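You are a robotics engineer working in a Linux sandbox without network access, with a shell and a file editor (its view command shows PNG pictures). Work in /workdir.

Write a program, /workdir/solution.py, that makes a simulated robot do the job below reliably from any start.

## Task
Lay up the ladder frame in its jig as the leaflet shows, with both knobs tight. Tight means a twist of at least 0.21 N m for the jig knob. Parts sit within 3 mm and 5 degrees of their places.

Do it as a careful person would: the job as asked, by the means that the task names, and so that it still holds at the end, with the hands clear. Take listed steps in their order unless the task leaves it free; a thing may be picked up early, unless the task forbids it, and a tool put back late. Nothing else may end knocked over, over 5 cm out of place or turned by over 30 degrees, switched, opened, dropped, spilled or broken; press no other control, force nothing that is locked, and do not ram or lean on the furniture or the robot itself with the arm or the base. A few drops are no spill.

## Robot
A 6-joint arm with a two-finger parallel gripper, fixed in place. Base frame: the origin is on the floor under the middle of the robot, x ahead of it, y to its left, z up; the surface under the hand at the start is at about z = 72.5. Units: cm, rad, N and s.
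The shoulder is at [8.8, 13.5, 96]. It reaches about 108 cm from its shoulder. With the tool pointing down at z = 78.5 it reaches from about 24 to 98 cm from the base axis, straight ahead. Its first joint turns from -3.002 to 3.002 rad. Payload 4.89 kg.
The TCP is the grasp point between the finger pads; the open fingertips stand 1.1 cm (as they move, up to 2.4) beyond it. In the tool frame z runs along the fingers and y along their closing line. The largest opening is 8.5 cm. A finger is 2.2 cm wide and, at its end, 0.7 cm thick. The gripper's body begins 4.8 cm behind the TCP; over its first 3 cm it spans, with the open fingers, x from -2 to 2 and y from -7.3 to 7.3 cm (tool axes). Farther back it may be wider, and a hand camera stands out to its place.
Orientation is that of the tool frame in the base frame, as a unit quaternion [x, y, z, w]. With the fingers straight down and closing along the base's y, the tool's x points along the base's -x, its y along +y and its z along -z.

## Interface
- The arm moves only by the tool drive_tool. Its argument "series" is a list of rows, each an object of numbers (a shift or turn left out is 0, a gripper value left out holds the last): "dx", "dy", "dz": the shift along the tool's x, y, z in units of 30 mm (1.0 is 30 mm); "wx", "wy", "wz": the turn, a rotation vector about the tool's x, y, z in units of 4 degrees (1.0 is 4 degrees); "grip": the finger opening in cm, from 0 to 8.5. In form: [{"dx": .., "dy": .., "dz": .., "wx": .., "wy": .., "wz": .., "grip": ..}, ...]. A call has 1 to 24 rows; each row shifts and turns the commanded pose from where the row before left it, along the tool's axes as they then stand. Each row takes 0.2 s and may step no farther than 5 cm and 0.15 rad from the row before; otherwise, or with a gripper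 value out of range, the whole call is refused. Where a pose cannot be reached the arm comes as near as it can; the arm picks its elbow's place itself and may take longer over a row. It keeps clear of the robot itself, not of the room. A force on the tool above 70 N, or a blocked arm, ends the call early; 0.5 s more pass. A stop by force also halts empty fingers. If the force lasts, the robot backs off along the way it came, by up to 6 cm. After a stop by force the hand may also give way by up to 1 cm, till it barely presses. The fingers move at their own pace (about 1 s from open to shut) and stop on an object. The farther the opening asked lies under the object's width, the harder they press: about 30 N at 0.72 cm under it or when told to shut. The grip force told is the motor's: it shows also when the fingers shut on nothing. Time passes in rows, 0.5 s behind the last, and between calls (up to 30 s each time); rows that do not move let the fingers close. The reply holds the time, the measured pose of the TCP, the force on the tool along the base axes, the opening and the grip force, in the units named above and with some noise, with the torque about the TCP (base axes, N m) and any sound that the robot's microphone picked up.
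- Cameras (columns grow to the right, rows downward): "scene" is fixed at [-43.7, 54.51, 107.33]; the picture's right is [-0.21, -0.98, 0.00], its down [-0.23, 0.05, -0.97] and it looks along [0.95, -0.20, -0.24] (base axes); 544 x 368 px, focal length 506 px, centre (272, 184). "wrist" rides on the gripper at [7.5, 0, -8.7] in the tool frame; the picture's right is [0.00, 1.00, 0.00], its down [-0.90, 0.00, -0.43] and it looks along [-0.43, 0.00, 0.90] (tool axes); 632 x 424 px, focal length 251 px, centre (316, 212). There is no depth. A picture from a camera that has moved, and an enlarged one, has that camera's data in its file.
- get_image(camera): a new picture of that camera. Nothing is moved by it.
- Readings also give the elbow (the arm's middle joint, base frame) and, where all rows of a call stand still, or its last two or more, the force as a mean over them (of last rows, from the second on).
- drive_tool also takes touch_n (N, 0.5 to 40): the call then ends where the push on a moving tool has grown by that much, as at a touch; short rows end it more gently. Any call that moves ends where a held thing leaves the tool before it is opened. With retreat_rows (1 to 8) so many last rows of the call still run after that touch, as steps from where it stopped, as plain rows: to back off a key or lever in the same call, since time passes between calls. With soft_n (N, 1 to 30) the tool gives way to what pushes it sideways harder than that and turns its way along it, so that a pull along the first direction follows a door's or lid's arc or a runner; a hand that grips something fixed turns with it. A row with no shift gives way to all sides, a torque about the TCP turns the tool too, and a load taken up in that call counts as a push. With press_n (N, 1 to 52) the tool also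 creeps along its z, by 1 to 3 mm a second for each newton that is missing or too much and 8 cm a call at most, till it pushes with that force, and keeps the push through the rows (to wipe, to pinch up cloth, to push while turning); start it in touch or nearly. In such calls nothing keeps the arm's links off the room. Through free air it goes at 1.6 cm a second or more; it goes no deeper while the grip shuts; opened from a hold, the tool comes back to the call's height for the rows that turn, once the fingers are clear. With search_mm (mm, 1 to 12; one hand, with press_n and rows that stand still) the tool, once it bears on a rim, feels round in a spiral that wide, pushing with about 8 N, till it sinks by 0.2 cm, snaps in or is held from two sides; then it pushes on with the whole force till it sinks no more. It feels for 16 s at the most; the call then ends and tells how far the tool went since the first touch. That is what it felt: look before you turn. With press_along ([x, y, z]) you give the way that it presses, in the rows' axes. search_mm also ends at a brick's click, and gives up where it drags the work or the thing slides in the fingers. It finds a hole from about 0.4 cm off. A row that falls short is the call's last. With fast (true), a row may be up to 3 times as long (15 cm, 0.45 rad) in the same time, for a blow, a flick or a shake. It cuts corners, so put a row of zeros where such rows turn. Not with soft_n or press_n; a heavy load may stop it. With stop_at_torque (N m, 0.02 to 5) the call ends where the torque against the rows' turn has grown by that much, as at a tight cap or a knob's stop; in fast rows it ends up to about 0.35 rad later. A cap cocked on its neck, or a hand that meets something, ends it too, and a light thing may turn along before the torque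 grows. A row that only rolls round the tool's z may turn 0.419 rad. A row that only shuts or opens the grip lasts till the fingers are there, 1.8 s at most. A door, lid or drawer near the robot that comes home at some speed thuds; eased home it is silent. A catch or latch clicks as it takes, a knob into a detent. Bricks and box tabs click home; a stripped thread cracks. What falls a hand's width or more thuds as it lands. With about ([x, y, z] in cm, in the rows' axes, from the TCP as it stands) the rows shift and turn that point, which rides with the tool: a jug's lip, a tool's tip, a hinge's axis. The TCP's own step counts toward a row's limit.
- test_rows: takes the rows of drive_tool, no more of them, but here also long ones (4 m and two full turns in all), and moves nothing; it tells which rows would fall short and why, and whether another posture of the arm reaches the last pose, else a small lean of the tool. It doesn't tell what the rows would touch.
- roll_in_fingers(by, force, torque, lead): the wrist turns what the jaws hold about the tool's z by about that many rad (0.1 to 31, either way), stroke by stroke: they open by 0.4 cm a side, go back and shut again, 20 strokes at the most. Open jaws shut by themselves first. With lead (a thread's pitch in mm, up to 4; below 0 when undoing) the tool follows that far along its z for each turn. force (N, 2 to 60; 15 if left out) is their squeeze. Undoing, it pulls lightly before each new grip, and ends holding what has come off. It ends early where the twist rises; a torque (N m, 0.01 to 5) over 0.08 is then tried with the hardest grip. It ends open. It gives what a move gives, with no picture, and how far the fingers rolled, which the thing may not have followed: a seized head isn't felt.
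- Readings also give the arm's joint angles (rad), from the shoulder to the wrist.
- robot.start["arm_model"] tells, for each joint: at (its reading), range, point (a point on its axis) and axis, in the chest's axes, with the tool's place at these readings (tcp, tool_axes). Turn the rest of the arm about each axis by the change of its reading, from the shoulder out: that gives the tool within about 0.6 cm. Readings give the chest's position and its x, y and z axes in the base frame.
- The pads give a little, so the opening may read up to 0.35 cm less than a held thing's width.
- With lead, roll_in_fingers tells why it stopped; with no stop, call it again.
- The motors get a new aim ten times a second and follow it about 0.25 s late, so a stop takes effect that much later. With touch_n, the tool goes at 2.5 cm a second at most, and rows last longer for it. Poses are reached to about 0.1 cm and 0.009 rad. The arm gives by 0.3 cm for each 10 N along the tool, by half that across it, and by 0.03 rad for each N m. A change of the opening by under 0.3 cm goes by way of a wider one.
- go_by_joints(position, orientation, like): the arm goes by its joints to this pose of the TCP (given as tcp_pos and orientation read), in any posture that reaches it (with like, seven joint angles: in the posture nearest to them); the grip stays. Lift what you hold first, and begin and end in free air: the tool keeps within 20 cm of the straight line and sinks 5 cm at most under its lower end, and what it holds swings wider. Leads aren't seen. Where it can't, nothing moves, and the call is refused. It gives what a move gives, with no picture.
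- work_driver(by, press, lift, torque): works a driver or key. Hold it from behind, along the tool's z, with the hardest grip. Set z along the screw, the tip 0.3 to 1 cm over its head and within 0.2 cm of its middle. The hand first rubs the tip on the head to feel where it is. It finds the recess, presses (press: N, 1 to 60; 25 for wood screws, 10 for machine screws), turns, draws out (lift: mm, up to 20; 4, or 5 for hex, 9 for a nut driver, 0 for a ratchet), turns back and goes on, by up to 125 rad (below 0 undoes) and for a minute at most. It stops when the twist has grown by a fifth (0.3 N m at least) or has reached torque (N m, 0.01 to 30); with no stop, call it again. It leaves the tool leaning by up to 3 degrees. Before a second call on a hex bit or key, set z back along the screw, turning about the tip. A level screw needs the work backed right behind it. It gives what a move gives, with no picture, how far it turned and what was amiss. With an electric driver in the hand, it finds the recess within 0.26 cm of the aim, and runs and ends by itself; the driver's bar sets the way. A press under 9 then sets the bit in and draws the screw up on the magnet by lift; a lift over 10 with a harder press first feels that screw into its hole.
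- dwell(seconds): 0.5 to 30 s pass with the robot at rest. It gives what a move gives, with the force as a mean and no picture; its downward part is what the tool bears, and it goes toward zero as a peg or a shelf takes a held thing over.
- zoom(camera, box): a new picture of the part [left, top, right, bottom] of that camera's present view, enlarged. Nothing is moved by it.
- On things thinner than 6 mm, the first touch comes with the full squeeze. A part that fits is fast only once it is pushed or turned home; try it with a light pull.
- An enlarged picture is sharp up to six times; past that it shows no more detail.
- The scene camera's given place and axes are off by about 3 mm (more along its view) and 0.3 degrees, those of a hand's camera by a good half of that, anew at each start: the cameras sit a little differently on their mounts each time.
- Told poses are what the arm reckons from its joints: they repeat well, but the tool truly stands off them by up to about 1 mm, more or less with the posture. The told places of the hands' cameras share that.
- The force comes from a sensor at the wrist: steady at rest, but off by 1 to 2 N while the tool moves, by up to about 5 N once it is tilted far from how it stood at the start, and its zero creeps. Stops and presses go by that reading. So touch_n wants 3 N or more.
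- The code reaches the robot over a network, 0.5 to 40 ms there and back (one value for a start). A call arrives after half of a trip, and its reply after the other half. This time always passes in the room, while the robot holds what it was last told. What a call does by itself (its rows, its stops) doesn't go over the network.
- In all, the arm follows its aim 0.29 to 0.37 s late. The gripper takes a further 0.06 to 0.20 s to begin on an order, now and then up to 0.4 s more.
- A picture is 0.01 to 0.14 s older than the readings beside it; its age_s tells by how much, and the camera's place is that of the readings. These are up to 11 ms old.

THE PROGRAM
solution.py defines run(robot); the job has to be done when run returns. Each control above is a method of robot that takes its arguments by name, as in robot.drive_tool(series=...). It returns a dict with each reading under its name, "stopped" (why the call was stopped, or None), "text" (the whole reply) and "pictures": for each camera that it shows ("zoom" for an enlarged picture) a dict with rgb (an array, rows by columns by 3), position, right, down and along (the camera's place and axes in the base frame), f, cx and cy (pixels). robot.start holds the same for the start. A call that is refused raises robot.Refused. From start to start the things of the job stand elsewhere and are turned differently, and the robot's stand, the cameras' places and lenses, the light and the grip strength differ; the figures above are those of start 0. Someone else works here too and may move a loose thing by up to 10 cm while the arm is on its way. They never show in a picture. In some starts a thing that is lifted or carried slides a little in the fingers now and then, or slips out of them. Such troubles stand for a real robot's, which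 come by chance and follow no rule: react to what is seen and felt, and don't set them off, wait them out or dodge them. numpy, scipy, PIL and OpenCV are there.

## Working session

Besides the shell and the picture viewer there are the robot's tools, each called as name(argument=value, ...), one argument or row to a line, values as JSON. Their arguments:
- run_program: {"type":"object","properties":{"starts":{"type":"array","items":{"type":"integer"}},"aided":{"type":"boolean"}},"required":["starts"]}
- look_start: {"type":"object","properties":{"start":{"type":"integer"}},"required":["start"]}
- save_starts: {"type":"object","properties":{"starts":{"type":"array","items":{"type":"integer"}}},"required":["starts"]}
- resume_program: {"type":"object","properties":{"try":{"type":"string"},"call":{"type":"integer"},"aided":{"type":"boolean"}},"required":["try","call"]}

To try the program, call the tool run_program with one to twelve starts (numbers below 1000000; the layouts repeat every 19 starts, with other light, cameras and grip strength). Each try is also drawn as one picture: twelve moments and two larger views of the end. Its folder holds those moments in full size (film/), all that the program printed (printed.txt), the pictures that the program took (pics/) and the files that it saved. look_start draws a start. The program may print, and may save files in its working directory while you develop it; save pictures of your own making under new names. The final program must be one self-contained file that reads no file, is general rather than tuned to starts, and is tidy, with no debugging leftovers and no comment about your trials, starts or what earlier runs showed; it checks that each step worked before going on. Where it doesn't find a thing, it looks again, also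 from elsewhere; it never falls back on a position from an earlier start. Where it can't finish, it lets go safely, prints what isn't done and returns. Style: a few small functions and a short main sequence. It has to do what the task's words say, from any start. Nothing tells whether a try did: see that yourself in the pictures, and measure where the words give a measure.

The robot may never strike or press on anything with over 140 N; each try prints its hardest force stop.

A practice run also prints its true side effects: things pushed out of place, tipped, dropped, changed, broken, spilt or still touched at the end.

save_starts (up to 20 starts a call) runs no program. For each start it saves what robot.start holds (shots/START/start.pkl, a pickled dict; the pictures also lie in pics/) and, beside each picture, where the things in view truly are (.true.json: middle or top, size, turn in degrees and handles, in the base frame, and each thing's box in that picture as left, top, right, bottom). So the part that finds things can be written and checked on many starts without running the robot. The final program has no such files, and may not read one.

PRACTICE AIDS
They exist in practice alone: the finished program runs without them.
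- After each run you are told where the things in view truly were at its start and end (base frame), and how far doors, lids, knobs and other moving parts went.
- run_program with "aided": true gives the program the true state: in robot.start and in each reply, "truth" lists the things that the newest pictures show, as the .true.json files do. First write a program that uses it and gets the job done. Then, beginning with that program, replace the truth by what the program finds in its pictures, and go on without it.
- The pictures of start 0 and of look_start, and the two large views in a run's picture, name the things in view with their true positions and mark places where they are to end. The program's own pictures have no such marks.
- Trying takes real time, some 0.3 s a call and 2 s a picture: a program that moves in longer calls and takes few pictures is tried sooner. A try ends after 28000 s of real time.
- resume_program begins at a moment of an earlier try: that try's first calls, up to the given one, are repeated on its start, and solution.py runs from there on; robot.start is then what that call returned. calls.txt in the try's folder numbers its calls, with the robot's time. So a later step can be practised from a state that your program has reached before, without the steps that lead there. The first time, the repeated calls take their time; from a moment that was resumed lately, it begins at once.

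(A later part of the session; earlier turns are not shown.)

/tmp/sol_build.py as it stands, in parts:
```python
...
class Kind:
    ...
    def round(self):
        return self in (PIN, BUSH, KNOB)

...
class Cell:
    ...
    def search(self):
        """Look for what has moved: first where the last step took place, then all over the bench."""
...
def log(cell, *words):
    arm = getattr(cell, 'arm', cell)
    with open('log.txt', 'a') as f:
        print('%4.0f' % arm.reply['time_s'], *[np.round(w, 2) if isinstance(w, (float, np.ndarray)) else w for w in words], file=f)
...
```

```bash
cd /workdir; cat src/h_job.py
```

```text
# ---------------------------------------------------------------- handling the parts

def close_views(cell, *things):
    """The whole picture, and an enlarged one of these things."""
    view = cell.arm.view()
    return [view] + cell.arm.enlarge(view, np.vstack([apply(thing.pose, thing.shape.cloud) for thing in things]))


def stand_off(part, T):
    """The pose, back from a grasp, from which the camera sees all of the part."""
    length = part.kind.size[0]
    back = T @ flat(0.15 * length * (length > 5), 0, -6.5 - 0.6 * length - part.kind.size[2] / 2)
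    return back if reachable(back, 0.3) else raised(T, 12)


def confirm(cell, part, grasp):
    """Measure the part anew from before its grasp."""
    cell.travel(stand_off(part, part.pose @ grasp.tool))
    seen = fit(replace(part), close_views(cell, part), cell.others(part), (0.6, 0.6, 0.01, 0.001, 0.001, 0.15))
    log(cell, 'seen', part.kind.name, seen.score, twist_of(inv(part.pose) @ seen.pose), 'grasp', grasp.cost, grasp.width, twist_of(inv(cell.jig.pose) @ part.pose @ grasp.tool))  # DEV
    if seen.score < part.kind.trace:
        cell.things.remove(part)
        raise Trouble('the %s is not where it was' % part.kind.name)
    spin = heading(inv(seen.pose) @ part.pose) * part.kind.round
    part.pose = seen.pose @ flat(yaw=spin)


def take(cell, part, grasp):
    """Grip the part."""
    arm, cell.spot = cell.arm, part.place.copy()
    arm.grip(max(grasp.opening, 4.5))
    confirm(cell, part, grasp)
    T = part.pose @ grasp.tool
    arm.grip(grasp.opening)
    arm.move(raised(T, 4.5), step=2.5)
    if not arm.feel(T, 7) and norm(arm.pose[:3, 3] - T[:3, 3]) > 0.3:
        log(cell, 'touch', twist_of(inv(T) @ arm.pose))  # DEV
        cell.things.remove(part)
        raise Trouble('the fingers met something by the %s' % part.kind.name)
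    arm.grip(0)
    log(cell, 'grip', arm.gap, arm.reply['grasp_force'], twist_of(inv(T) @ arm.pose), arm.reply['force'], arm.reply['moment'])  # DEV
    if not -0.45 < arm.gap - grasp.width < 0.25:
        arm.grip(grasp.opening)
        cell.things.remove(part)
        raise Trouble('the fingers did not get the %s' % part.kind.name)
    cell.held, cell.grip = part, inv(grasp.tool)


def lift(cell, grasp):
    """Lift the gripped part free; false where it holds fast."""
    arm, start = cell.arm, cell.arm.aim
    if grasp.slide[:2, 3].any():
        arm.feel(raised(grasp.slide @ arm.aim, 0.2), 15)
    free = arm.feel(raised(arm.aim, 1.2), 18, 0.5)
    if not free:
        log(cell, 'FAST', arm.pose[:3, 3] - start[:3, 3], arm.reply['force'])  # DEV
        arm.move(start, step=0.5)
    return free


def let_go(cell):
    arm, cell.held = cell.arm, None
    if arm.reply['grasp_force'] > 5:
        arm.grip(arm.gap + 0.95)
    arm.move(arm.aim @ flat(z=-4), step=1)


def measure_grip(cell, views):
    """Find how the held part sits in the fingers; it may have slid."""
    arm, part, others = cell.arm, cell.held, cell.others()
    part.pose = arm.pose @ cell.grip
    best = fit(replace(part), views, others, (0.06, 0.06, 0.01, 0.01, 0.01, 0.01), views[0].camera)
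    first = best.score  # DEV
    if best.score < 0.7 or norm(best.place - part.place) > 0.15:
        best.score += 0.02
        for tilt, shift in product(np.arange(-3, 4) * 0.3, (0, 0.8)):
            guess = replace(part, pose=arm.pose @ pose((0, 0, 1 + shift), (0, tilt, 0)) @ flat(z=-1) @ cell.grip)
            fit(guess, views, others, (0.4, 0.06, 0.3, 0.02, 0.15, 0.02), arm.pose)
            best = max(best, guess, key=lambda thing: thing.score)
    log(cell, 'in hand', first, best.score, twist_of(inv(arm.pose) @ best.pose @ inv(cell.grip)), arm.gap, arm.reply['force'], arm.reply['moment'])  # DEV
    if best.score < 0.75 * part.kind.proof or arm.gap < 0.2:
        raise Trouble('the %s is not seen in the fingers' % part.kind.name)
    part.pose, cell.grip = best.pose, inv(arm.pose) @ best.pose


def sight(cell, goal):
    """Measure the held part and its seat in the same pictures; gives the pose of the tool that seats it."""
    part = cell.held
    part.pose = cell.arm.pose @ cell.grip
    views = close_views(cell, part, Thing(part.shape, goal))
    measure_grip(cell, views)
    hosts = [thing for thing in cell.seated if part.kind in (BUSH, LUG) and thing.kind in (RAIL, END_TUBE)]
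    host = min(hosts, key=Thing(part.shape, goal).gap_to, default=cell.jig)
    seen = fit(replace(host), views, cell.others(host) + [part], (0.2, 0.2, 0.05, 0.002, 0.002, 0.004),
               reaches=(0.3, 0.15, 0.08, 0.05))
    log(cell, 'host', seen.score, (seen.pose @ inv(host.pose) @ goal)[:3, 3] - goal[:3, 3])  # DEV
    goal = seen.pose @ inv(host.pose) @ goal
    T = goal @ flat(yaw=heading(inv(goal) @ part.pose) * part.kind.round) @ inv(cell.grip)
    if wobbles(part.kind, inv(cell.grip)) or Obstacles(cell.others()).room(cell.arm.hand().shape, T) < -0.1:
        raise Trouble('the %s has slid too far in the fingers' % part.kind.name)
    return T


def entry(kind):
    """How high over its goal the part may first touch something."""
    return {RAIL: 3.7, END_TUBE: 2.6, CROSS_TUBE: 2.6, CLAMP: 2.7, KNOB: 1.5 - THREAD}.get(kind, kind.stem)


def insert(cell, goal):
    """Lower the held part to the goal, feeling for the way in if it lands on a rim."""
    arm, kind = cell.arm, cell.held.kind
    cell.travel(raised(goal @ inv(cell.grip), entry(kind) + 1.4))
    T = sight(cell, goal)
    for shift in 0, 0.1, -0.1, 0:
        arm.move(raised(T, entry(kind) + 0.6), step=0.5)
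        T = sight(cell, goal @ flat(x=shift * (not kind.round)))
        arm.move(raised(T, entry(kind) + 0.35), step=0.5)
        arm.feel(raised(T, -0.3), 6, 0.3)
        log(cell, 'down', arm.pose[:3, 3] - T[:3, 3], arm.reply['force'], arm.reply['moment'])  # DEV
        if arm.pose[2, 3] - T[2, 3] > 0.3:
            arm.press(12, 3)
            log(cell, 'searched', arm.pose[:3, 3] - T[:3, 3], arm.reply['force'], said(cell))  # DEV
        if arm.pose[2, 3] - T[2, 3] < 0.42:
            return
        arm.move(raised(arm.aim, max(0, T[2, 3] + entry(kind) + 0.6 - arm.aim[2, 3])), step=0.5)
    raise Trouble('the %s does not go in' % kind.name)


def tighten(arm):
    """Run the knob down its thread till it takes the full twist."""
    for _ in range(6):
        stopped = arm.note(arm.robot.roll_in_fingers(by=31, force=15, torque=TWIST, lead=1.25))['stopped']
        log(arm, 'rolled', arm.pose[:3, 3], arm.gap, arm.reply['moment'], said(arm))  # DEV
        if stopped and 'torque' in stopped:
            return
        if stopped:
            break
    raise Trouble('the knob did not come tight')


def set_down(cell, grasp):
    """Put the held part on a free place of the bench."""
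    arm, part = cell.arm, cell.held
    goal = parking(part, grasp, cell.jig, cell.things)
    T = goal @ grasp.tool
    cell.travel(raised(T, 2))
    arm.feel(raised(T, -0.2), 5, 0.25)
    log(cell, 'parked', twist_of(inv(cell.jig.pose) @ goal), arm.pose[:3, 3] - T[:3, 3], arm.reply['force'])  # DEV
    part.pose, cell.spot = part.kind.righted(goal), goal[:3, 3]
    let_go(cell)


def misfit(part, seat):
    """How far the part is from its seat, as a share of what is allowed."""
    offset = min((inv(seat) @ part.pose @ like for like in part.kind.likes), key=lambda T: -np.trace(T))
    turn = np.arccos(min(1, offset[2, 2])) if part.kind.round else norm(twist_of(offset)[3:])
    return max(norm(offset[:3, 3]) / 0.3, turn / np.radians(5))


def check_seat(cell, part, seat, views):
    """See whether the part sits where it belongs; in doubt, look from more sides."""
    seen = part
    for turn in (1.3, -1.3, None):
        fits = [fit(replace(part, pose=T), views, cell.others(part), (0.3, 0.3, 0.3, 0.03, 0.03, 0.05))
                for T in (seat, seen.pose)]
        seen = max(fits, key=lambda thing: thing.score)
        log(cell, 'PLACED', part.kind.name, seen.score, misfit(seen, seat), twist_of(inv(seat) @ seen.pose))  # DEV
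        if seen.score > part.kind.trace and misfit(seen, seat) < (0.75 if turn else 0.95):
            part.pose = seat
            return cell.seated.append(part)
        if turn:
            views += cell.look_closely(part, turn)
    cell.things.remove(part)
    raise Trouble('the %s does not sit right' % part.kind.name)


def transfer(cell, part, grasp, seat):
    """Bring the part to its seat. A knob that already holds on its stud is only tightened."""
    goal = placing(part.kind, grasp, seat, Obstacles(cell.others(part)))[1]
    take(cell, part, grasp)
    if lift(cell, grasp):
        insert(cell, goal)
    elif part.kind is not KNOB or norm((part.place - seat[:3, 3])[:2]) > 0.4:
        let_go(cell)
        raise Trouble('the %s holds fast' % part.kind.name)
    part.pose, cell.held, cell.spot = seat, None, seat[:3, 3]
    if part.kind is RAIL:
        cell.arm.feel(pose(0.2 * unit(seat[:3, 3] - cell.jig.place)) @ cell.arm.aim, 5, 0.1)     # out against the pins
        log(cell, 'pushed', cell.arm.reply['force'], cell.arm.reply['stopped'])  # DEV
    if part.kind is KNOB:
        tighten(cell.arm)
    let_go(cell)
    cell.arm.grip(4.5)
    cell.travel(stand_off(part, cell.arm.aim @ flat(z=4)))
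    check_seat(cell, part, seat, close_views(cell, part))


def push(cell, bar, start, end):
    """Slide the bar along the bench with shut fingers, and look where it got to."""
    arm = cell.arm
    arm.grip(0)
    cell.travel(raised(start, 5))
    if arm.feel(start, 7):
        arm.feel(end, 20)
    log(cell, 'PUSHED', arm.pose[:3, 3] - start[:3, 3], arm.pose[:3, 3] - end[:3, 3], arm.reply['force'])  # DEV
    cell.spot = bar.place + arm.pose[:3, 3] - start[:3, 3]
    arm.move(raised(arm.aim, 5), step=1)
    cell.things.remove(bar)
    cell.search()


def make_way(cell, parts):
    """Move one of these parts, or one that blocks it, to a free place."""
    blockers = (other for part in parts for other in sorted(cell.loose(), key=part.gap_to)
                if other is not part and part.gap_to(other) < 3 and plan_lift(part, cell.others(other)))
    for part in chain(parts, blockers):
        grasp = plan_lift(part, cell.things)
        if grasp:
            take(cell, part, grasp)
            if lift(cell, grasp):
                return set_down(cell, grasp)
            let_go(cell)
    for bar in parts:
        ends = not bar.kind.stem and plan_push(bar, cell.things)
        if ends:
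            return push(cell, bar, *ends)
    cell.things = cell.others(*parts)
    raise Trouble('no part for the next seat can be taken')


def lies_on_jig(part, jig):
    points = apply(inv(jig.pose) @ part.pose, part.kind.body.cloud)
    return np.any((abs(points[:, 0]) < 18.2) & (abs(points[:, 1]) < 11.7) & (points[:, 2] > -0.3))


def advance(cell, kind, seat):
    """One step toward filling the seat. What lies astray on the jig goes first."""
    parts = [part for part in cell.loose() if lies_on_jig(part, cell.jig)] or cell.loose(kind)
    parts.sort(key=lambda part: norm(part.place - seat[:3, 3]))
    plans = []
    for part in parts:
        grasp = part.kind is kind and plan_transfer(part, seat, cell.things)
        plans += [(part, grasp)] if grasp else []
        if grasp and grasp.cost < 0.5:
            break
    if plans:
        transfer(cell, *min(plans, key=lambda plan: plan[1].cost), seat)
    else:
        make_way(cell, parts)


def empty_hand(cell):
    """After a failed step: go up, and put aside what is still held."""
    arm, part = cell.arm, cell.held
    if part is not None and (arm.gap < 0.2 or 'left the tool' in (arm.reply['stopped'] or '')):
        cell.things.remove(part)
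        cell.held, cell.spot = None, arm.pose[:3, 3]
    if cell.held is not None:
        arm.feel(raised(arm.aim, 1.2), 18)
        set_down(cell, Grasp(inv(cell.grip), arm.gap))
    elif arm.pose[2, 3] < BENCH + 12:
        let_go(cell)


def recover(cell):
    """After a failed step: find what has moved, and look again at the clamps that no knob holds yet."""
    empty_hand(cell)
    cell.search()
    for clamp in [part for part in cell.seated if part.kind is CLAMP]:
        if all(norm(part.place - clamp.place) > 3 for part in cell.seated if part.kind is KNOB):
            views = cell.look_closely(clamp, 0)
            cell.seated.remove(clamp)
            check_seat(cell, clamp, clamp.pose, views)


def seat_next_part(cell):
    """Fill one more seat, starting anew whenever a step fails."""
    count, failed = len(cell.seated), False
    save(cell)  # DEV
    for _ in range(16):
        kind, seat = cell.empty_seats()[0]
        try:
            if failed:
                recover(cell)
            failed = False
            advance(cell, kind, cell.jig.pose @ seat)
        except (Trouble, cell.arm.robot.Refused) as trouble:
            log(cell, 'TROUBLE', trouble, cell.arm.gap, cell.arm.pose[:3, 3], said(cell))  # DEV
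            print('Trying again: %s.' % trouble)
            failed = True
        if len(cell.seated) > count:
            return
    raise Trouble('a %s could not be seated' % kind.name)


def withdraw(cell):
    """Leave with an empty hand, clear of the work. What cannot be put aside is lowered where it hangs."""
    arm = cell.arm
    with suppress(Trouble, arm.robot.Refused):
        if cell.held is not None:
            empty_hand(cell)
    try:
        if cell.held is not None:
            arm.feel(raised(arm.aim, BENCH + 2.5 - arm.aim[2, 3]))
            let_go(cell)
        arm.move(raised(arm.aim, max(0, BENCH + 22 - arm.aim[2, 3])), step=2)
    except (Trouble, arm.robot.Refused) as trouble:
        print('The hand could not get clear: %s.' % trouble)


def run(robot):
    cell = Cell(robot)
    try:
        if not restore(cell):  # DEV
          cell.explore()
        log(cell, 'missing', [k.name for k in cell.missing()], twist_of(cell.jig.pose), twist_of(cell.arm.lens))  # DEV
        while cell.empty_seats():
            seat_next_part(cell)
    except (Trouble, robot.Refused) as trouble:
        print('Stopped: %s.' % trouble)
    withdraw(cell)
    left = ', '.join(kind.name for kind, _ in cell.empty_seats())
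    print('Not done: %s.' % left if left else 'The frame is laid up and clamped.')
    print('sim time', cell.arm.reply['time_s'])  # DEV
```

```bash
cd /workdir; ls runs | tail -30; grep -h PLACED runs/02[0-6]*/log.txt | head -5; python - <<'E'
import glob,re,collections,numpy as np
d=collections.defaultdict(list)
for f in sorted(glob.glob('runs/02[2-6]*/log.txt')):
    for l in open(f):
        m=re.search(r'PLACED ([a-z ]+?) ([\d.]+) ([\d.]+)',l)
        if m: d[m.group(1)].append((float(m.group(2)),float(m.group(3)),f.split('/')[1],l.split()[0]))
for k,v in d.items():
    s=np.array([x[0] for x in v]); print(k,len(v),np.percentile(s,[0,5,25,50,100]).round(2), sorted(v)[:6])
E
```

```text
018_start2
019_start11
019_start14
019_start2
020_start11
020_start13
020_start7
020_start8
021_start14
021_start15
021_start16
022_start16
023_start109
023_start110
023_start111
023_start112
023_start113
023_start114
023_start118
023_start120
023_start123
023_start124
024_start17
024_start18
024_start9
025_start17
026_start10
026_start12
026_start3
026_start6
  98 PLACED pin 0.86 0.26 [ 0.01 -0.07  0.04  0.   -0.   -0.  ]
 156 PLACED pin 0.73 0.19 [ 0.01 -0.05  0.03 -0.   -0.    0.  ]
 185 PLACED pin 0.81 0.17 [-0.04  0.01  0.03  0.   -0.   -0.  ]
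 212 PLACED pin 0.65 0.16 [-0.02  0.04  0.01  0.    0.    0.  ]
 246 PLACED rail 0.93 0.85 [-0.11  0.08  0.21 -0.    0.02  0.  ]
rail 90 [0.88 0.88 0.89 0.92 0.95] [(0.88, 1.01, '023_start118', '599'), (0.88, 1.54, '023_start124', '274'), (0.88, 1.63, '023_start123', '272'), (0.88, 1.63, '023_start123', '398'), (0.88, 1.63, '023_start123', '553'), (0.88, 1.64, '023_start123', '955')]
end tube 35 [0.88 0.88 0.9  0.91 0.93] [(0.88, 0.18, '026_start3', '507'), (0.88, 0.35, '023_start111', '352'), (0.88, 0.38, '023_start118', '666'), (0.89, 0.35, '023_start111', '317'), (0.89, 0.56, '025_start17', '602'), (0.89, 0.6, '023_start118', '634')]
cross tube 27 [0.91 0.92 0.93 0.94 0.95] [(0.91, 0.57, '026_start6', '434'), (0.92, 0.54, '023_start118', '698'), (0.92, 0.56, '023_start111', '383'), (0.92, 0.88, '025_start17', '633'), (0.92, 1.0, '023_start112', '463'), (0.92, 1.3, '023_start113', '372')]
bush 79 [0.72 0.78 0.83 0.86 0.91] [(0.72, 0.45, '023_start118', '778'), (0.73, 0.39, '022_start16', '1134'), (0.77, 0.43, '026_start10', '584'), (0.77, 0.5, '026_start3', '684'), (0.78, 0.65, '023_start112', '585'), (0.79, 0.06, '026_start3', '603')]
lug 31 [0.49 0.74 0.78 0.84 0.88] [(0.49, 0.37, '026_start6', '672'), (0.74, 0.09, '023_start118', '876'), (0.74, 0.2, '023_start118', '904'), (0.76, 0.11, '023_start112', '748'), (0.76, 0.25, '023_start114', '780'), (0.76, 0.28, '023_start124', '598')]
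clamp 92 [0.89 0.89 0.9  0.9  0.94] [(0.89, 0.08, '024_start9', '1138'), (0.89, 0.18, '026_start6', '1618'), (0.89, 0.27, '026_start6', '888'), (0.89, 0.29, '024_start18', '3365'), (0.89, 0.34, '026_start12', '1652'), (0.89, 0.37, '026_start6', '950')]
knob 34 [0.83 0.83 0.84 0.84 0.87] [(0.83, 0.07, '025_start17', '1287'), (0.83, 0.09, '023_start111', '875'), (0.83, 0.12, '024_start9', '1565'), (0.83, 0.25, '023_start118', '1362'), (0.83, 0.28, '023_start124', '1129'), (0.83, 0.32, '023_start112', '1211')]
pin 67 [0.62 0.64 0.72 0.81 0.88] [(0.62, 0.18, '023_start118', '178'), (0.62, 0.26, '026_start6', '123'), (0.62, 0.33, '023_start110', '140'), (0.64, 0.2, '023_start109', '185'), (0.65, 0.26, '026_start10', '185'), (0.65, 0.26, '026_start6', '177')]
```

```bash
cd /workdir; cat dev/cases.py dev/x_dev.py dev/x_drop.py; cat /tmp/t53.py; cat /tmp/t42.py; cat /tmp/t55.py
```

```text
"""the searches of a run, for offline work"""
import sys,pickle; sys.path.insert(0,'/workdir/dev')
from load import *
from picat import pictures
def name_of(t):
    n=t['name'].replace('slotted ','').replace('plain middle','cross')
    return next((k for k in KINDS if k in n and k!='jig'),None)
def cases(run,local=True):
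    pics=[(t,f) for t,f in pictures(run)]
    for f in sorted(glob.glob('/workdir/runs/%s/search_*.pkl'%run)):
        (lens,rows),spot,n,truths=pickle.load(open(f,'rb')); t=float(f[-10:-4]); lens=np.array(lens)
        if local and n>3: continue
        files=[p for tt,p in pics if tt<=t+.16 and 'wrist' in p][-min(n,3 if n<=3 else 13):]
        cell=S.Cell.__new__(S.Cell); cell.things=[S.Thing(KINDS[k].shape,np.array(T),KINDS[k],1.0) for k,T,_ in rows]
        cell.seated=[x for x,r in zip(cell.things,rows) if r[2]]; cell.jig=cell.things[0]; cell.held=None; cell.spot=spot
        cell.arm=types.SimpleNamespace(lens=lens,reply={'time_s':t})
        tr={}
        for T in truths[-len(files):]:
            for x in (T['things'] if isinstance(T,dict) else T or []): tr[tuple(x['centre'])]=x
        new=[x for x in tr.values() if name_of(x) and x['centre'][2]>70 and not any(y.kind.name==name_of(x) and np.linalg.norm(centre(y)-x['centre'])<1 for y in cell.things)]
        yield types.SimpleNamespace(run=run,t=t,cell=cell,files=files,lens=lens,new=new,later=[(tt,p) for tt,p in pics if tt>t+.16])
def crop(v,p,r=6,size=240):
    c=v.project(np.array(p,float)); h=int(r*v.f/np.linalg.norm(v.camera[:3,3]-p))
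    return cv2.resize(cv2.getRectSubPix(v.rgb[:,:,::-1].copy(),(2*h,2*h),tuple(map(float,np.clip(c,0,v.size-1)))),(size,size),interpolation=cv2.INTER_CUBIC)
def opening(run):
    """the views of a run's first survey, and the things as then found"""
    f=sorted(glob.glob('/workdir/runs/%s/state_*.pkl'%run))[0]; lens,rows=pickle.load(open(f,'rb')); lens=np.array(lens)
    things=[S.Thing(KINDS[k].shape,np.array(T),KINDS[k],1.0) for k,T,_ in rows]
    files=[p for t,p in pictures(run) if 'wrist' in p][1:17]
    return [view(p,lens) for p in files],things


import pickle
np.set_printoptions(suppress=True, linewidth=200)
STATE = None
def log(cell, *words):
    arm = getattr(cell, 'arm', cell)
    with open('log.txt', 'a') as f:
        print('%4.0f' % arm.reply['time_s'], *[np.round(w, 2) if isinstance(w, (float, np.ndarray)) else w for w in words], file=f)
def said(cell):
    return getattr(cell, 'arm', cell).reply['text'].split('chest axes')[-1].split(']]')[-1].replace('\n', ' | ')
def state(cell):
    return cell.arm.lens.tolist(), [(t.kind.name, t.pose.tolist(), t in cell.seated) for t in cell.things]
def save(cell):
    pickle.dump(state(cell), open('state_%06.1f.pkl' % cell.arm.reply['time_s'], 'wb'))
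def keep(cell, views):
    pickle.dump((state(cell), cell.spot, len(views), TRUTH[-len(views):]), open('search_%06.1f.pkl' % cell.arm.reply['time_s'], 'wb'))
def restore(cell):
    if STATE is None or cell.arm.reply['time_s'] < 1: return False
    kinds = {k.name: k for k in PARTS + (JIG, RACK, LEAFLET)}
    cell.arm.lens[:] = STATE[0]
    cell.things = [Thing(kinds[n].shape, np.array(T), kinds[n], 1.0) for n, T, _ in STATE[1]]
    cell.seated = [t for t, row in zip(cell.things, STATE[1]) if row[2]]
    cell.jig = cell.things[0]; cell.spot = cell.jig.place
    return True
TRUTH = []
def _view(self):
    reply = self.robot.get_image(camera='wrist')
    TRUTH.append(reply.get('truth'))
    return View(reply['pictures']['wrist'], self.hand(), self.lens)
Arm.view = _view
def verify(cell, thing):
    c = thing.shape.corners; c = apply(thing.pose, (c.min(0) + c.max(0)) / 2)
    rows = [t for truth in TRUTH[-5:] if truth for t in (truth['things'] if isinstance(truth, dict) else truth) if thing.kind.name in t['name'].replace('slotted ', '')]
    if rows and len(TRUTH) > 25:
        t = min(rows, key=lambda t: norm(c - t['centre']))
        log(cell, '  TRUTH', c - t['centre'], 'tilt', t['tilt'], 'mine', np.degrees(np.arccos(min(1, thing.pose[2, 2]))))


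DROPS = {}
RNG = np.random.default_rng(SEED)
_travel, _move = Cell.travel, Arm.move
def travel(self, goal):
    part = self.held
    key = len(self.seated) + 100 * len(STOCK)
    if part is None or DROPS.get(key, 0) >= 1 or part.kind.name not in DROP_KINDS or not lies_on_jig(replace(part, pose=goal @ self.grip), self.jig):
        return _travel(self, goal)
    DROPS[key] = DROPS.get(key, 0) + 1
    def move(*goals, step=4.0):
        arm = self.arm
        del arm.move
        poses = [arm.aim]
        for g in goals: poses += way(poses[-1], g, step)
        poses = poses[1:]
        safe = [i for i, T in enumerate(poses) if apply(inv(self.jig.pose), T[:3, 3])[1] > -17]
        k = int(RNG.choice(safe[len(safe) // 3:]))
        if k > 20:
            arm.follow(poses[:k - 20]); poses = poses[k - 20:]; k = 20
        rows = []
        for before, after in zip([arm.aim, *poses], poses[:k + 3]):
            rows.append(dict(zip(('dx', 'dy', 'dz', 'wx', 'wy', 'wz'), (twist_of(inv(before) @ after) / np.repeat((3, np.radians(4)), 3)).tolist())))
        rows[k]['grip'] = min(8.5, arm.gap + 2.5)
        arm.note(arm.robot.drive_tool(series=rows))
        log(self, 'DROPPED', part.kind.name, twist_of(inv(self.jig.pose) @ poses[k] @ self.grip))
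        arm.reply['stopped'] = 'left the tool'
        raise Trouble('dropped on purpose')
    self.arm.move = move
    _travel(self, goal)
Cell.travel = travel
_next = seat_next_part
def seat_next_part(cell):
    try:
        _next(cell)
    except Trouble as trouble:
        log(cell, 'GAVE UP', trouble); print('GAVE UP', trouble)
        kind, seat = cell.empty_seats()[0]
        if kind not in (PIN, BUSH, LUG): raise
        STOCK.remove(kind); kind.seats = [s for s in kind.seats if s is not seat]
        DROPS.clear()
"""inspections of stemmed parts, old against new"""
import sys,time; sys.path.insert(0,'/workdir/dev')
from cases import *
os.chdir('/tmp')
for run in sys.argv[1:]:
    log=open('/workdir/runs/%s/log.txt'%run).read().split('\n')
    n=0
    for c in cases(run):
        nxt=[(l,log[i+1]) for i,l in enumerate(log[:-1]) if ' match ' in l and abs(float(l.split()[0])-c.t)<1 and 'close' in log[i+1]]
        if not nxt or nxt[0][0].split()[2] not in ('pin','bush','lug','knob'): continue
        n+=1
        if n>6: break
        V=[view(f,c.lens) for f in c.files]; cell=c.cell
        m=cell.matches(V,S.GROUPS[2],S.LEDGES,cell.spot)[0]
        W=[view(p,c.lens) for t,p in c.later[:4]]+S.best_views(m,V,2); W=[v.without(cell.things) for v in W]
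        t=time.time(); b=S.refit_stemmed(m,W,cell.things)
        new=[x for x in c.new if name_of(x)==m.kind.name]
        print(run,c.t,m.kind.name,'| old',nxt[0][1][12:70],'| new %.2f'%b.score,S.twist_of(np.linalg.inv(cell.jig.pose)@b.pose).round(2),b.pose[2,:3].round(2),'| truth',(centre(b)-new[0]['centre']).round(2) if new else '', new[0]['tilt'] if new else '','%.1fs'%(time.time()-t),flush=True)
import sys,time; sys.path.insert(0,'/workdir/dev')
from cases import *
def state_at(run,t,after=False):
    fs=sorted(glob.glob('/workdir/runs/%s/state_*.pkl'%run))
    f=[x for x in fs if float(x[-10:-4])<=t+1][-1]
    lens,rows=pickle.load(open(f,'rb')); return np.array(lens),[S.Thing(KINDS[k].shape,np.array(T),KINDS[k],1.0) for k,T,_ in rows]
def marks(view,thing,others):
    points, pixels, normals, lengths = view.outline(thing, others, True)
    scale = view.f / np.linalg.norm(points - view.camera[:3, 3], axis=1)
    across, along = view.slopes(pixels, normals, np.maximum(0.05 * scale, 0.7)[:, None] * np.linspace(-1, 1, 5))
    return pixels,(across ** 2 / (across ** 2 + 6 * along ** 2 + 0.2 ** 2)).max(axis=1)
if __name__=='__main__':
  ims=[]
  for run,t in [('017_start5',178),('017_start5',204),('017_start1',230),('021_start15',143),('021_start16',196),('017_start5',174)]:
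    lens,things=state_at(run,t)
    P=[p for tt,p in pictures(run) if abs(tt-t)<1.0][-2:]
    V=[view(p,lens,4.5) for p in P]
    z=V[-1]; pins=[x for x in things if x.kind is S.PIN and z.shows(x.place)]
    pin=min(pins,key=lambda x:np.linalg.norm(z.project(x.place+1.8*S.UP)-z.size/2))
    others=[x for x in things if x is not pin]
    S.fit(pin,V,others,(0.6, 0.6, 0.01, 0.001, 0.001, 0.15)); print(run,t,pin.score,[S.agreement(pin,[v],others) for v in V])
    a=z.rgb[:,:,::-1].copy(); b=a.copy()
    for u,m in zip(*marks(z,pin,others)): cv2.circle(b,tuple(int(round(k)) for k in u),2,(0,int(255*m),int(255*(1-m))),-1)
    c=int(z.project(pin.place+1.8*S.UP)[0]); c=np.clip(c,158,474)
    ims.append(np.hstack([a[:,c-158:c+158],b[:,c-158:c+158]]))
  cv2.imwrite('/tmp/m.png',np.vstack([np.hstack(ims[i:i+2]) for i in range(0,6,2)]))
import sys,time; sys.path.insert(0,'/tmp'); sys.path.insert(0,'/workdir/dev')
from t42 import *
from t9 import show
from itertools import product
inv=np.linalg.inv
def plan(things,extra=(),name='/tmp/m.png'):
    im=np.full((700,1300,3),255,np.uint8); J=inv(things[0].pose)
    px=lambda p:np.int32(np.c_[650+10*p[:,0],400-10*p[:,1]])
    for t,col in [(t,(0,0,0)) for t in things]+[(t,(0,0,255)) for t in extra]:
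        for s in t.shape.solids: cv2.polylines(im,[cv2.convexHull(px(S.apply(J@t.pose,s)))],True,col,1)
    for v in S.FRONT,S.BACK: cv2.line(im,(0,400-10*v),(1300,400-10*v),(0,150,0))
    o=px(S.apply(J,[(0,0,0)]))[0]
    for r in 45,70,88: cv2.circle(im,tuple(o.tolist()),10*r,(255,150,0))
    cv2.imwrite(name,im)
if __name__=='__main__':
  c=list(cases('024_start17',False))[-1]; cell=c.cell; J=cell.jig.pose
  r=S.Thing(S.RAIL.shape,J@S.pose((-9.24,2.96,1.05),(-0.93,-0.24,0.48)),S.RAIL,1); cell.things.append(r)
  g=S.plan_lift(r,cell.things); print(show(r,g)); cost,lie=S.laying(r.kind,g); print(cost,S.twist_of(lie),S.lean_and_yaw(lie@g.tool))
  t=time.time()
  try: goal=S.parking(r,g,cell.jig,cell.things); print(S.twist_of(inv(J)@goal))
  except S.Trouble as e: print(e); goal=r.pose
  print(time.time()-t)
  plan(cell.things,[S.Thing(S.gripper(3.4),goal@g.tool),S.Thing(r.shape,goal)])
```

```bash
cd /workdir; awk '$1>=1120 && $1<=1260' runs/026_start6/log.txt | cut -c1-220; echo; awk '$1>=1060 && $1<=1200' runs/026_start3/log.txt | cut -c1-220
```

```text
1136 rolled [42.5  45.93 83.06] 4.72 [0.01, 0.09, 0.02]  | fingers rolled: 3.997 | strokes: 4 | stopped: the twist at the wrist rose to the torque asked for
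1140 PLACED knob 0.84 0.17 [-0.03  0.03 -0.01 -0.01  0.   -0.  ]
1144 seen knob 0.85 [ 0.    0.01  0.    0.   -0.    0.01] grasp 0.15 3.17 [38.82 18.19 -0.59 -1.56  2.73  0.  ]
1151 grip 3.17 39.4 [ 0.    0.02  0.08  0.    0.   -0.  ] [0.3, 0.3, 2.0] [-0.01, 0.05, 0.02]
1155 DROPPED knob [28.34 12.13  1.31 -0.   -0.    0.08]
1155 TROUBLE dropped on purpose 5.63 [73.08 30.12 79.98] 
1163 match knob 0.61 [29.57 16.16 -3.18 -0.   -0.    0.02]
1176   close 0.93 [29.63 16.23 -3.49 -0.   -0.   -0.15] [ 0. -0.  1.]
1184 PLACED clamp 0.9 0.29 [ 0.04 -0.07 -0.04 -0.    0.    0.  ]
1189 seen knob 0.86 [ 0.01  0.   -0.   -0.   -0.   -0.01] grasp 0.15 3.17 [29.63 16.23 -0.88  1.72 -2.63  0.  ]
1196 grip 3.08 38.5 [-0.05 -0.04  0.03  0.    0.   -0.  ] [0.5, 0.2, 1.7] [-0.04, 0.06, 0.02]
1202 in hand 0.72 0.72 [-0.03  0.03 -0.01  0.    0.   -0.  ] 3.08 [0.9, 0.3, 1.4] [-0.03, 0.13, 0.01]
1202 host 0.84 [0.03 0.01 0.06]
1203 in hand 0.7 0.72 [ 0.01  0.    0.01 -0.    0.    0.  ] 3.08 [0.4, -0.2, 1.3] [0.02, 0.05, 0.01]
1203 host 0.82 [0.02 0.02 0.06]
1206 down [-0.    0.01 -0.25] [0.4, 0.1, 1.5] [-0.02, 0.05, 0.02]

1066 PLACED clamp 0.9 0.35 [-0.03 -0.01 -0.1  -0.   -0.   -0.  ]
1070 seen knob 0.89 [-0.02  0.03 -0.    0.   -0.    0.03] grasp 0.14 3.17 [40.09 -8.77 -0.59  0.81 -3.03  0.  ]
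1077 grip 3.19 31.3 [ 0.01  0.04 -0.03 -0.    0.01 -0.  ] [-0.7, 0.5, 0.3] [-0.06, -0.11, 0.04]
1086 DROPPED knob [-0.62 -1.25  5.1   0.    0.    0.67]
1086 TROUBLE dropped on purpose 5.68 [55.02 39.49 85.3 ] 
1094 match knob 0.62 [-17.02 -24.19  -2.     0.25   1.56  -0.25]
1105   close 0.36 [-15.83 -25.59  -2.27  -1.36   0.44   0.52] [-0.58 -0.8   0.16]
1105 match knob 0.62 [ 4.33 -3.13  0.41  0.    0.   -0.02]
1120   close 0.91 [ 4.35 -3.12  0.18  0.    0.    0.14] [-0. -0.  1.]
1130 PLACED clamp 0.9 0.34 [-0.08 -0.04 -0.05 -0.    0.    0.  ]
1132 PLACED clamp 0.92 0.65 [-0.03 -0.13 -0.07 -0.06 -0.01  0.01]
1132 TROUBLE no part for the next seat can be taken 8.47 [ 61.74  30.96 100.2 ] 
1168 match knob 0.61 [ 4.37 -3.13  1.41  0.07 -3.14 -0.  ]
1180   close 0.87 [ 4.34 -3.15  1.42 -0.13 -3.14 -0.  ] [-0.  0. -1.]
1191 PLACED clamp 0.91 0.37 [-0.07 -0.06 -0.06 -0.   -0.    0.  ]
1193 PLACED clamp 0.91 0.58 [-0.04 -0.12 -0.03 -0.05 -0.    0.01]
1193 TROUBLE no part for the next seat can be taken 8.47 [ 61.82  31.06 100.24] 
```

```bash
cd /workdir; for r in runs/0[12]*/; do n=$(grep -c 'slipped' $r/log.txt); [ $n -gt 0 ] && { echo $r; grep -A6 'slipped' $r/log.txt | cut -c1-170 | grep -E 'slipped|match|close' | head -8; }; done 2>/dev/null | head -120
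```

```text
runs/017_start5/
 276 TROUBLE the part slipped out of the fingers 0.0 [45.42 51.38 85.45]  | stopped in row 7: the held thing left the tool; the commanded pose is now the measured one
 285 match rail 0.93 [-22.22   2.19  -3.6    0.     0.     1.6 ]
 312 match rail 0.9 [-24.    11.49  -3.59   0.     0.     1.62]
runs/020_start11/
 114 TROUBLE the part slipped out of the fingers 0.0 [53.39 54.74 83.87]  | stopped in row 20: the held thing left the tool; the commanded pose is now the measured one
 125 match pin 0.82 [-6.68  2.97  1.82  0.    0.   -0.05]
runs/021_start16/
 251 TROUBLE the part slipped out of the fingers 0.0 [61.81 42.55 86.87]  | stopped in row 9: the held thing left the tool; the commanded pose is now the measured one
 258 match rail 0.67 [-3.16  5.99  0.    0.    0.    0.64]
 274   close 0.71 [-4.22  5.21  0.53 -0.06  0.03  0.63] [-0.05 -0.05  1.  ]
runs/022_start16/
 975 TROUBLE the part slipped out of the fingers 0.0 [59.28 16.38 84.23]  | stopped in row 8: the held thing left the tool; the commanded pose is now the measured one
 987 match bush 0.69 [ 19.64 -14.16  -2.57  -1.43   0.8    1.72]
1000   close 0.81 [ 19.69 -14.13  -2.68  -1.46   0.78   1.75] [-0.98  0.    0.18]
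runs/023_start112/
 307 TROUBLE the part slipped out of the fingers 0.0 [45.79 56.08 77.5 ]  | stopped in row 1: the held thing left the tool; the commanded pose is now the measured one
 318 match rail 0.93 [-22.28   4.55  -3.59   0.    -0.     1.57]
 532 TROUBLE the part slipped out of the fingers 0.0 [85.28 29.77 79.67]  | stopped in row 11: the held thing left the tool; the commanded pose is now the measured one
 544 match bush 0.86 [31.43 15.35 -1.14  0.   -0.   -0.03]
 702 TROUBLE the part slipped out of the fingers 0.0 [80.69 24.61 83.86]  | stopped in row 8: the held thing left the tool; the commanded pose is now the measured one
 715 match lug 0.81 [28.04  9.53 -0.6   0.   -0.    3.14]
runs/023_start113/
 266 TROUBLE the part slipped out of the fingers 0.0 [39.87 47.58 79.42]  | stopped in row 12: the held thing left the tool; the commanded pose is now the measured one
 277 match end tube 0.92 [-32.3   -9.41  -3.55  -0.     0.     1.21]
runs/023_start114/
 525 TROUBLE the part slipped out of the fingers 0.0 [37.81 33.1  86.33]  | stopped in row 10: the held thing left the tool; the commanded pose is now the measured one
 534 match bush 0.69 [-20.91 -10.57  -2.55   0.04   1.39  -0.05]
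 546   close 0.8 [-20.91 -10.56  -2.58   0.05   1.39  -0.06] [-0.98  0.    0.18]
 585 match bush 0.69 [-20.93 -10.54  -2.55   0.05   1.39  -0.05]
runs/023_start120/
 474 TROUBLE the part slipped out of the fingers 0.0 [63.02 15.41 82.04]  | stopped in row 15: the held thing left the tool; the commanded pose is now the measured one
 485 match bush 0.6 [39.83 -5.47 -2.56  0.09  1.39 -0.11]
 500   close 0.79 [39.87 -5.46 -2.59  0.09  1.39 -0.11] [-0.98  0.    0.18]
runs/023_start123/
1055 TROUBLE the part slipped out of the fingers 0.0 [49.53 35.42 85.65]  | stops so far: 1, the hardest at 70 N | stopped in row 4: the held thing left the tool; the com
1064 match rail 0.52 [-0.05 -7.47  0.02 -0.    0.    0.  ]
1080   close 0.83 [-0.04 -6.22  1.    0.64  0.   -0.  ] [-0.    0.59  0.8 ]
1094 match rail 0.51 [  9.62 -23.08  -2.32   1.57  -0.    -0.  ]
1110   close 0.29 [ 11.51 -22.94  -1.79   1.36  -0.02   0.01] [0.02 0.98 0.2 ]
1110 match rail 0.5 [-0.13 -7.47  0.02 -0.    0.    0.  ]
runs/024_start17/
 588 TROUBLE the part slipped out of the fingers 0.0 [38.22 61.89 88.43]  | stopped in row 8: the held thing left the tool; the commanded pose is now the measured one
 596 match rail 0.86 [-30.75   3.01  -2.32   1.25   1.14   1.14]
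 596 match rail 0.56 [-10.98   5.1    1.3   -0.     0.     0.52]
 611   close 0.45 [-10.79   5.58   1.3    0.19   0.05   0.51] [-0.    0.19  0.98]
 611 match rail 0.34 [-11.35   7.26   4.95   1.51   0.5    0.49]
 626   close 0.33 [-11.77   4.92   2.93  -0.15  -0.35   0.63] [ 0.28 -0.24  0.93]
runs/024_start18/
3047 TROUBLE the part slipped out of the fingers 0.0 [41.99 64.89 77.49]  | stopped in row 7: the held thing left the tool; the commanded pose is now the measured one
3059 match end tube 0.88 [-43.5    9.03  -3.58  -0.     0.     1.28]
runs/025_start17/
 433 TROUBLE the part slipped out of the fingers 0.0 [45.48 50.11 88.48]  | stopped in row 8: the held thing left the tool; the commanded pose is now the measured one
 442 match rail 0.6 [-9.45  2.68  0.   -0.    0.    0.52]
 458   close 0.89 [-8.87  1.72  0.61 -0.52 -0.14  0.51] [ 0.   -0.51  0.86]
runs/026_start10/
 372 TROUBLE the part slipped out of the fingers 0.0 [40.03 67.45 79.22]  | stopped in row 9: the held thing left the tool; the commanded pose is now the measured one
 384 match rail 0.93 [-36.52  11.85  -3.55   0.     0.    -0.9 ]
 709 TROUBLE the part slipped out of the fingers 0.0 [46.58 49.77 85.53]  | stopped in row 10: the held thing left the tool; the commanded pose is now the measured one
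 719 match lug 0.58 [-14.16   1.62   2.83   0.46  -1.96  -1.96]
 733   close 0.71 [-14.15   1.62   2.87   0.47  -1.96  -1.96] [ 0.  1. -0.]
 757 TROUBLE the part slipped out of the fingers 0.0 [46.69 54.36 82.53]  | stopped in row 2: the held thing left the tool; the commanded pose is now the measured one
 768 match lug 0.6 [-14.32   1.83   2.83   0.45  -1.97  -1.97]
 780   close 0.69 [-14.31   1.79   2.92   0.46  -1.97  -1.97] [ 0.  1. -0.]
runs/026_start12/
 177 TROUBLE the part slipped out of the fingers 0.0 [88.57 34.71 84.03]  | stopped in row 8: the held thing left the tool; the commanded pose is now the measured one
 187 match pin 0.76 [34.6  16.83 -1.77 -0.    0.    0.02]
 588 TROUBLE the part slipped out of the fingers 0.0 [55.98 55.73 85.34]  | stopped in row 10: the held thing left the tool; the commanded pose is now the measured one
 595 match bush 0.65 [-13.18  14.09  -2.53  -1.95   0.12   2.34]
 606   close 0.82 [-13.21  14.07  -2.5   -1.96   0.11   2.35] [-0.98  0.    0.18]
 631 TROUBLE the part slipped out of the fingers 0.0 [64.7   7.89 78.68]  | stopped in row 1: the held thing left the tool; the commanded pose is now the measured one
 641 match bush 0.68 [ 28.15 -19.39  -2.49  -1.72   0.47   2.07]
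 651   close 0.83 [ 28.13 -19.39  -2.51  -1.73   0.47   2.07] [-0.98  0.    0.18]
runs/026_start6/
 479 TROUBLE the part slipped out of the fingers 0.0 [67.3  45.58 78.9 ]  | stopped in row 10: the held thing left the tool; the commanded pose is now the measured one
 491 match bush 0.84 [16.93 19.73 -1.18 -0.   -0.   -0.02]
```

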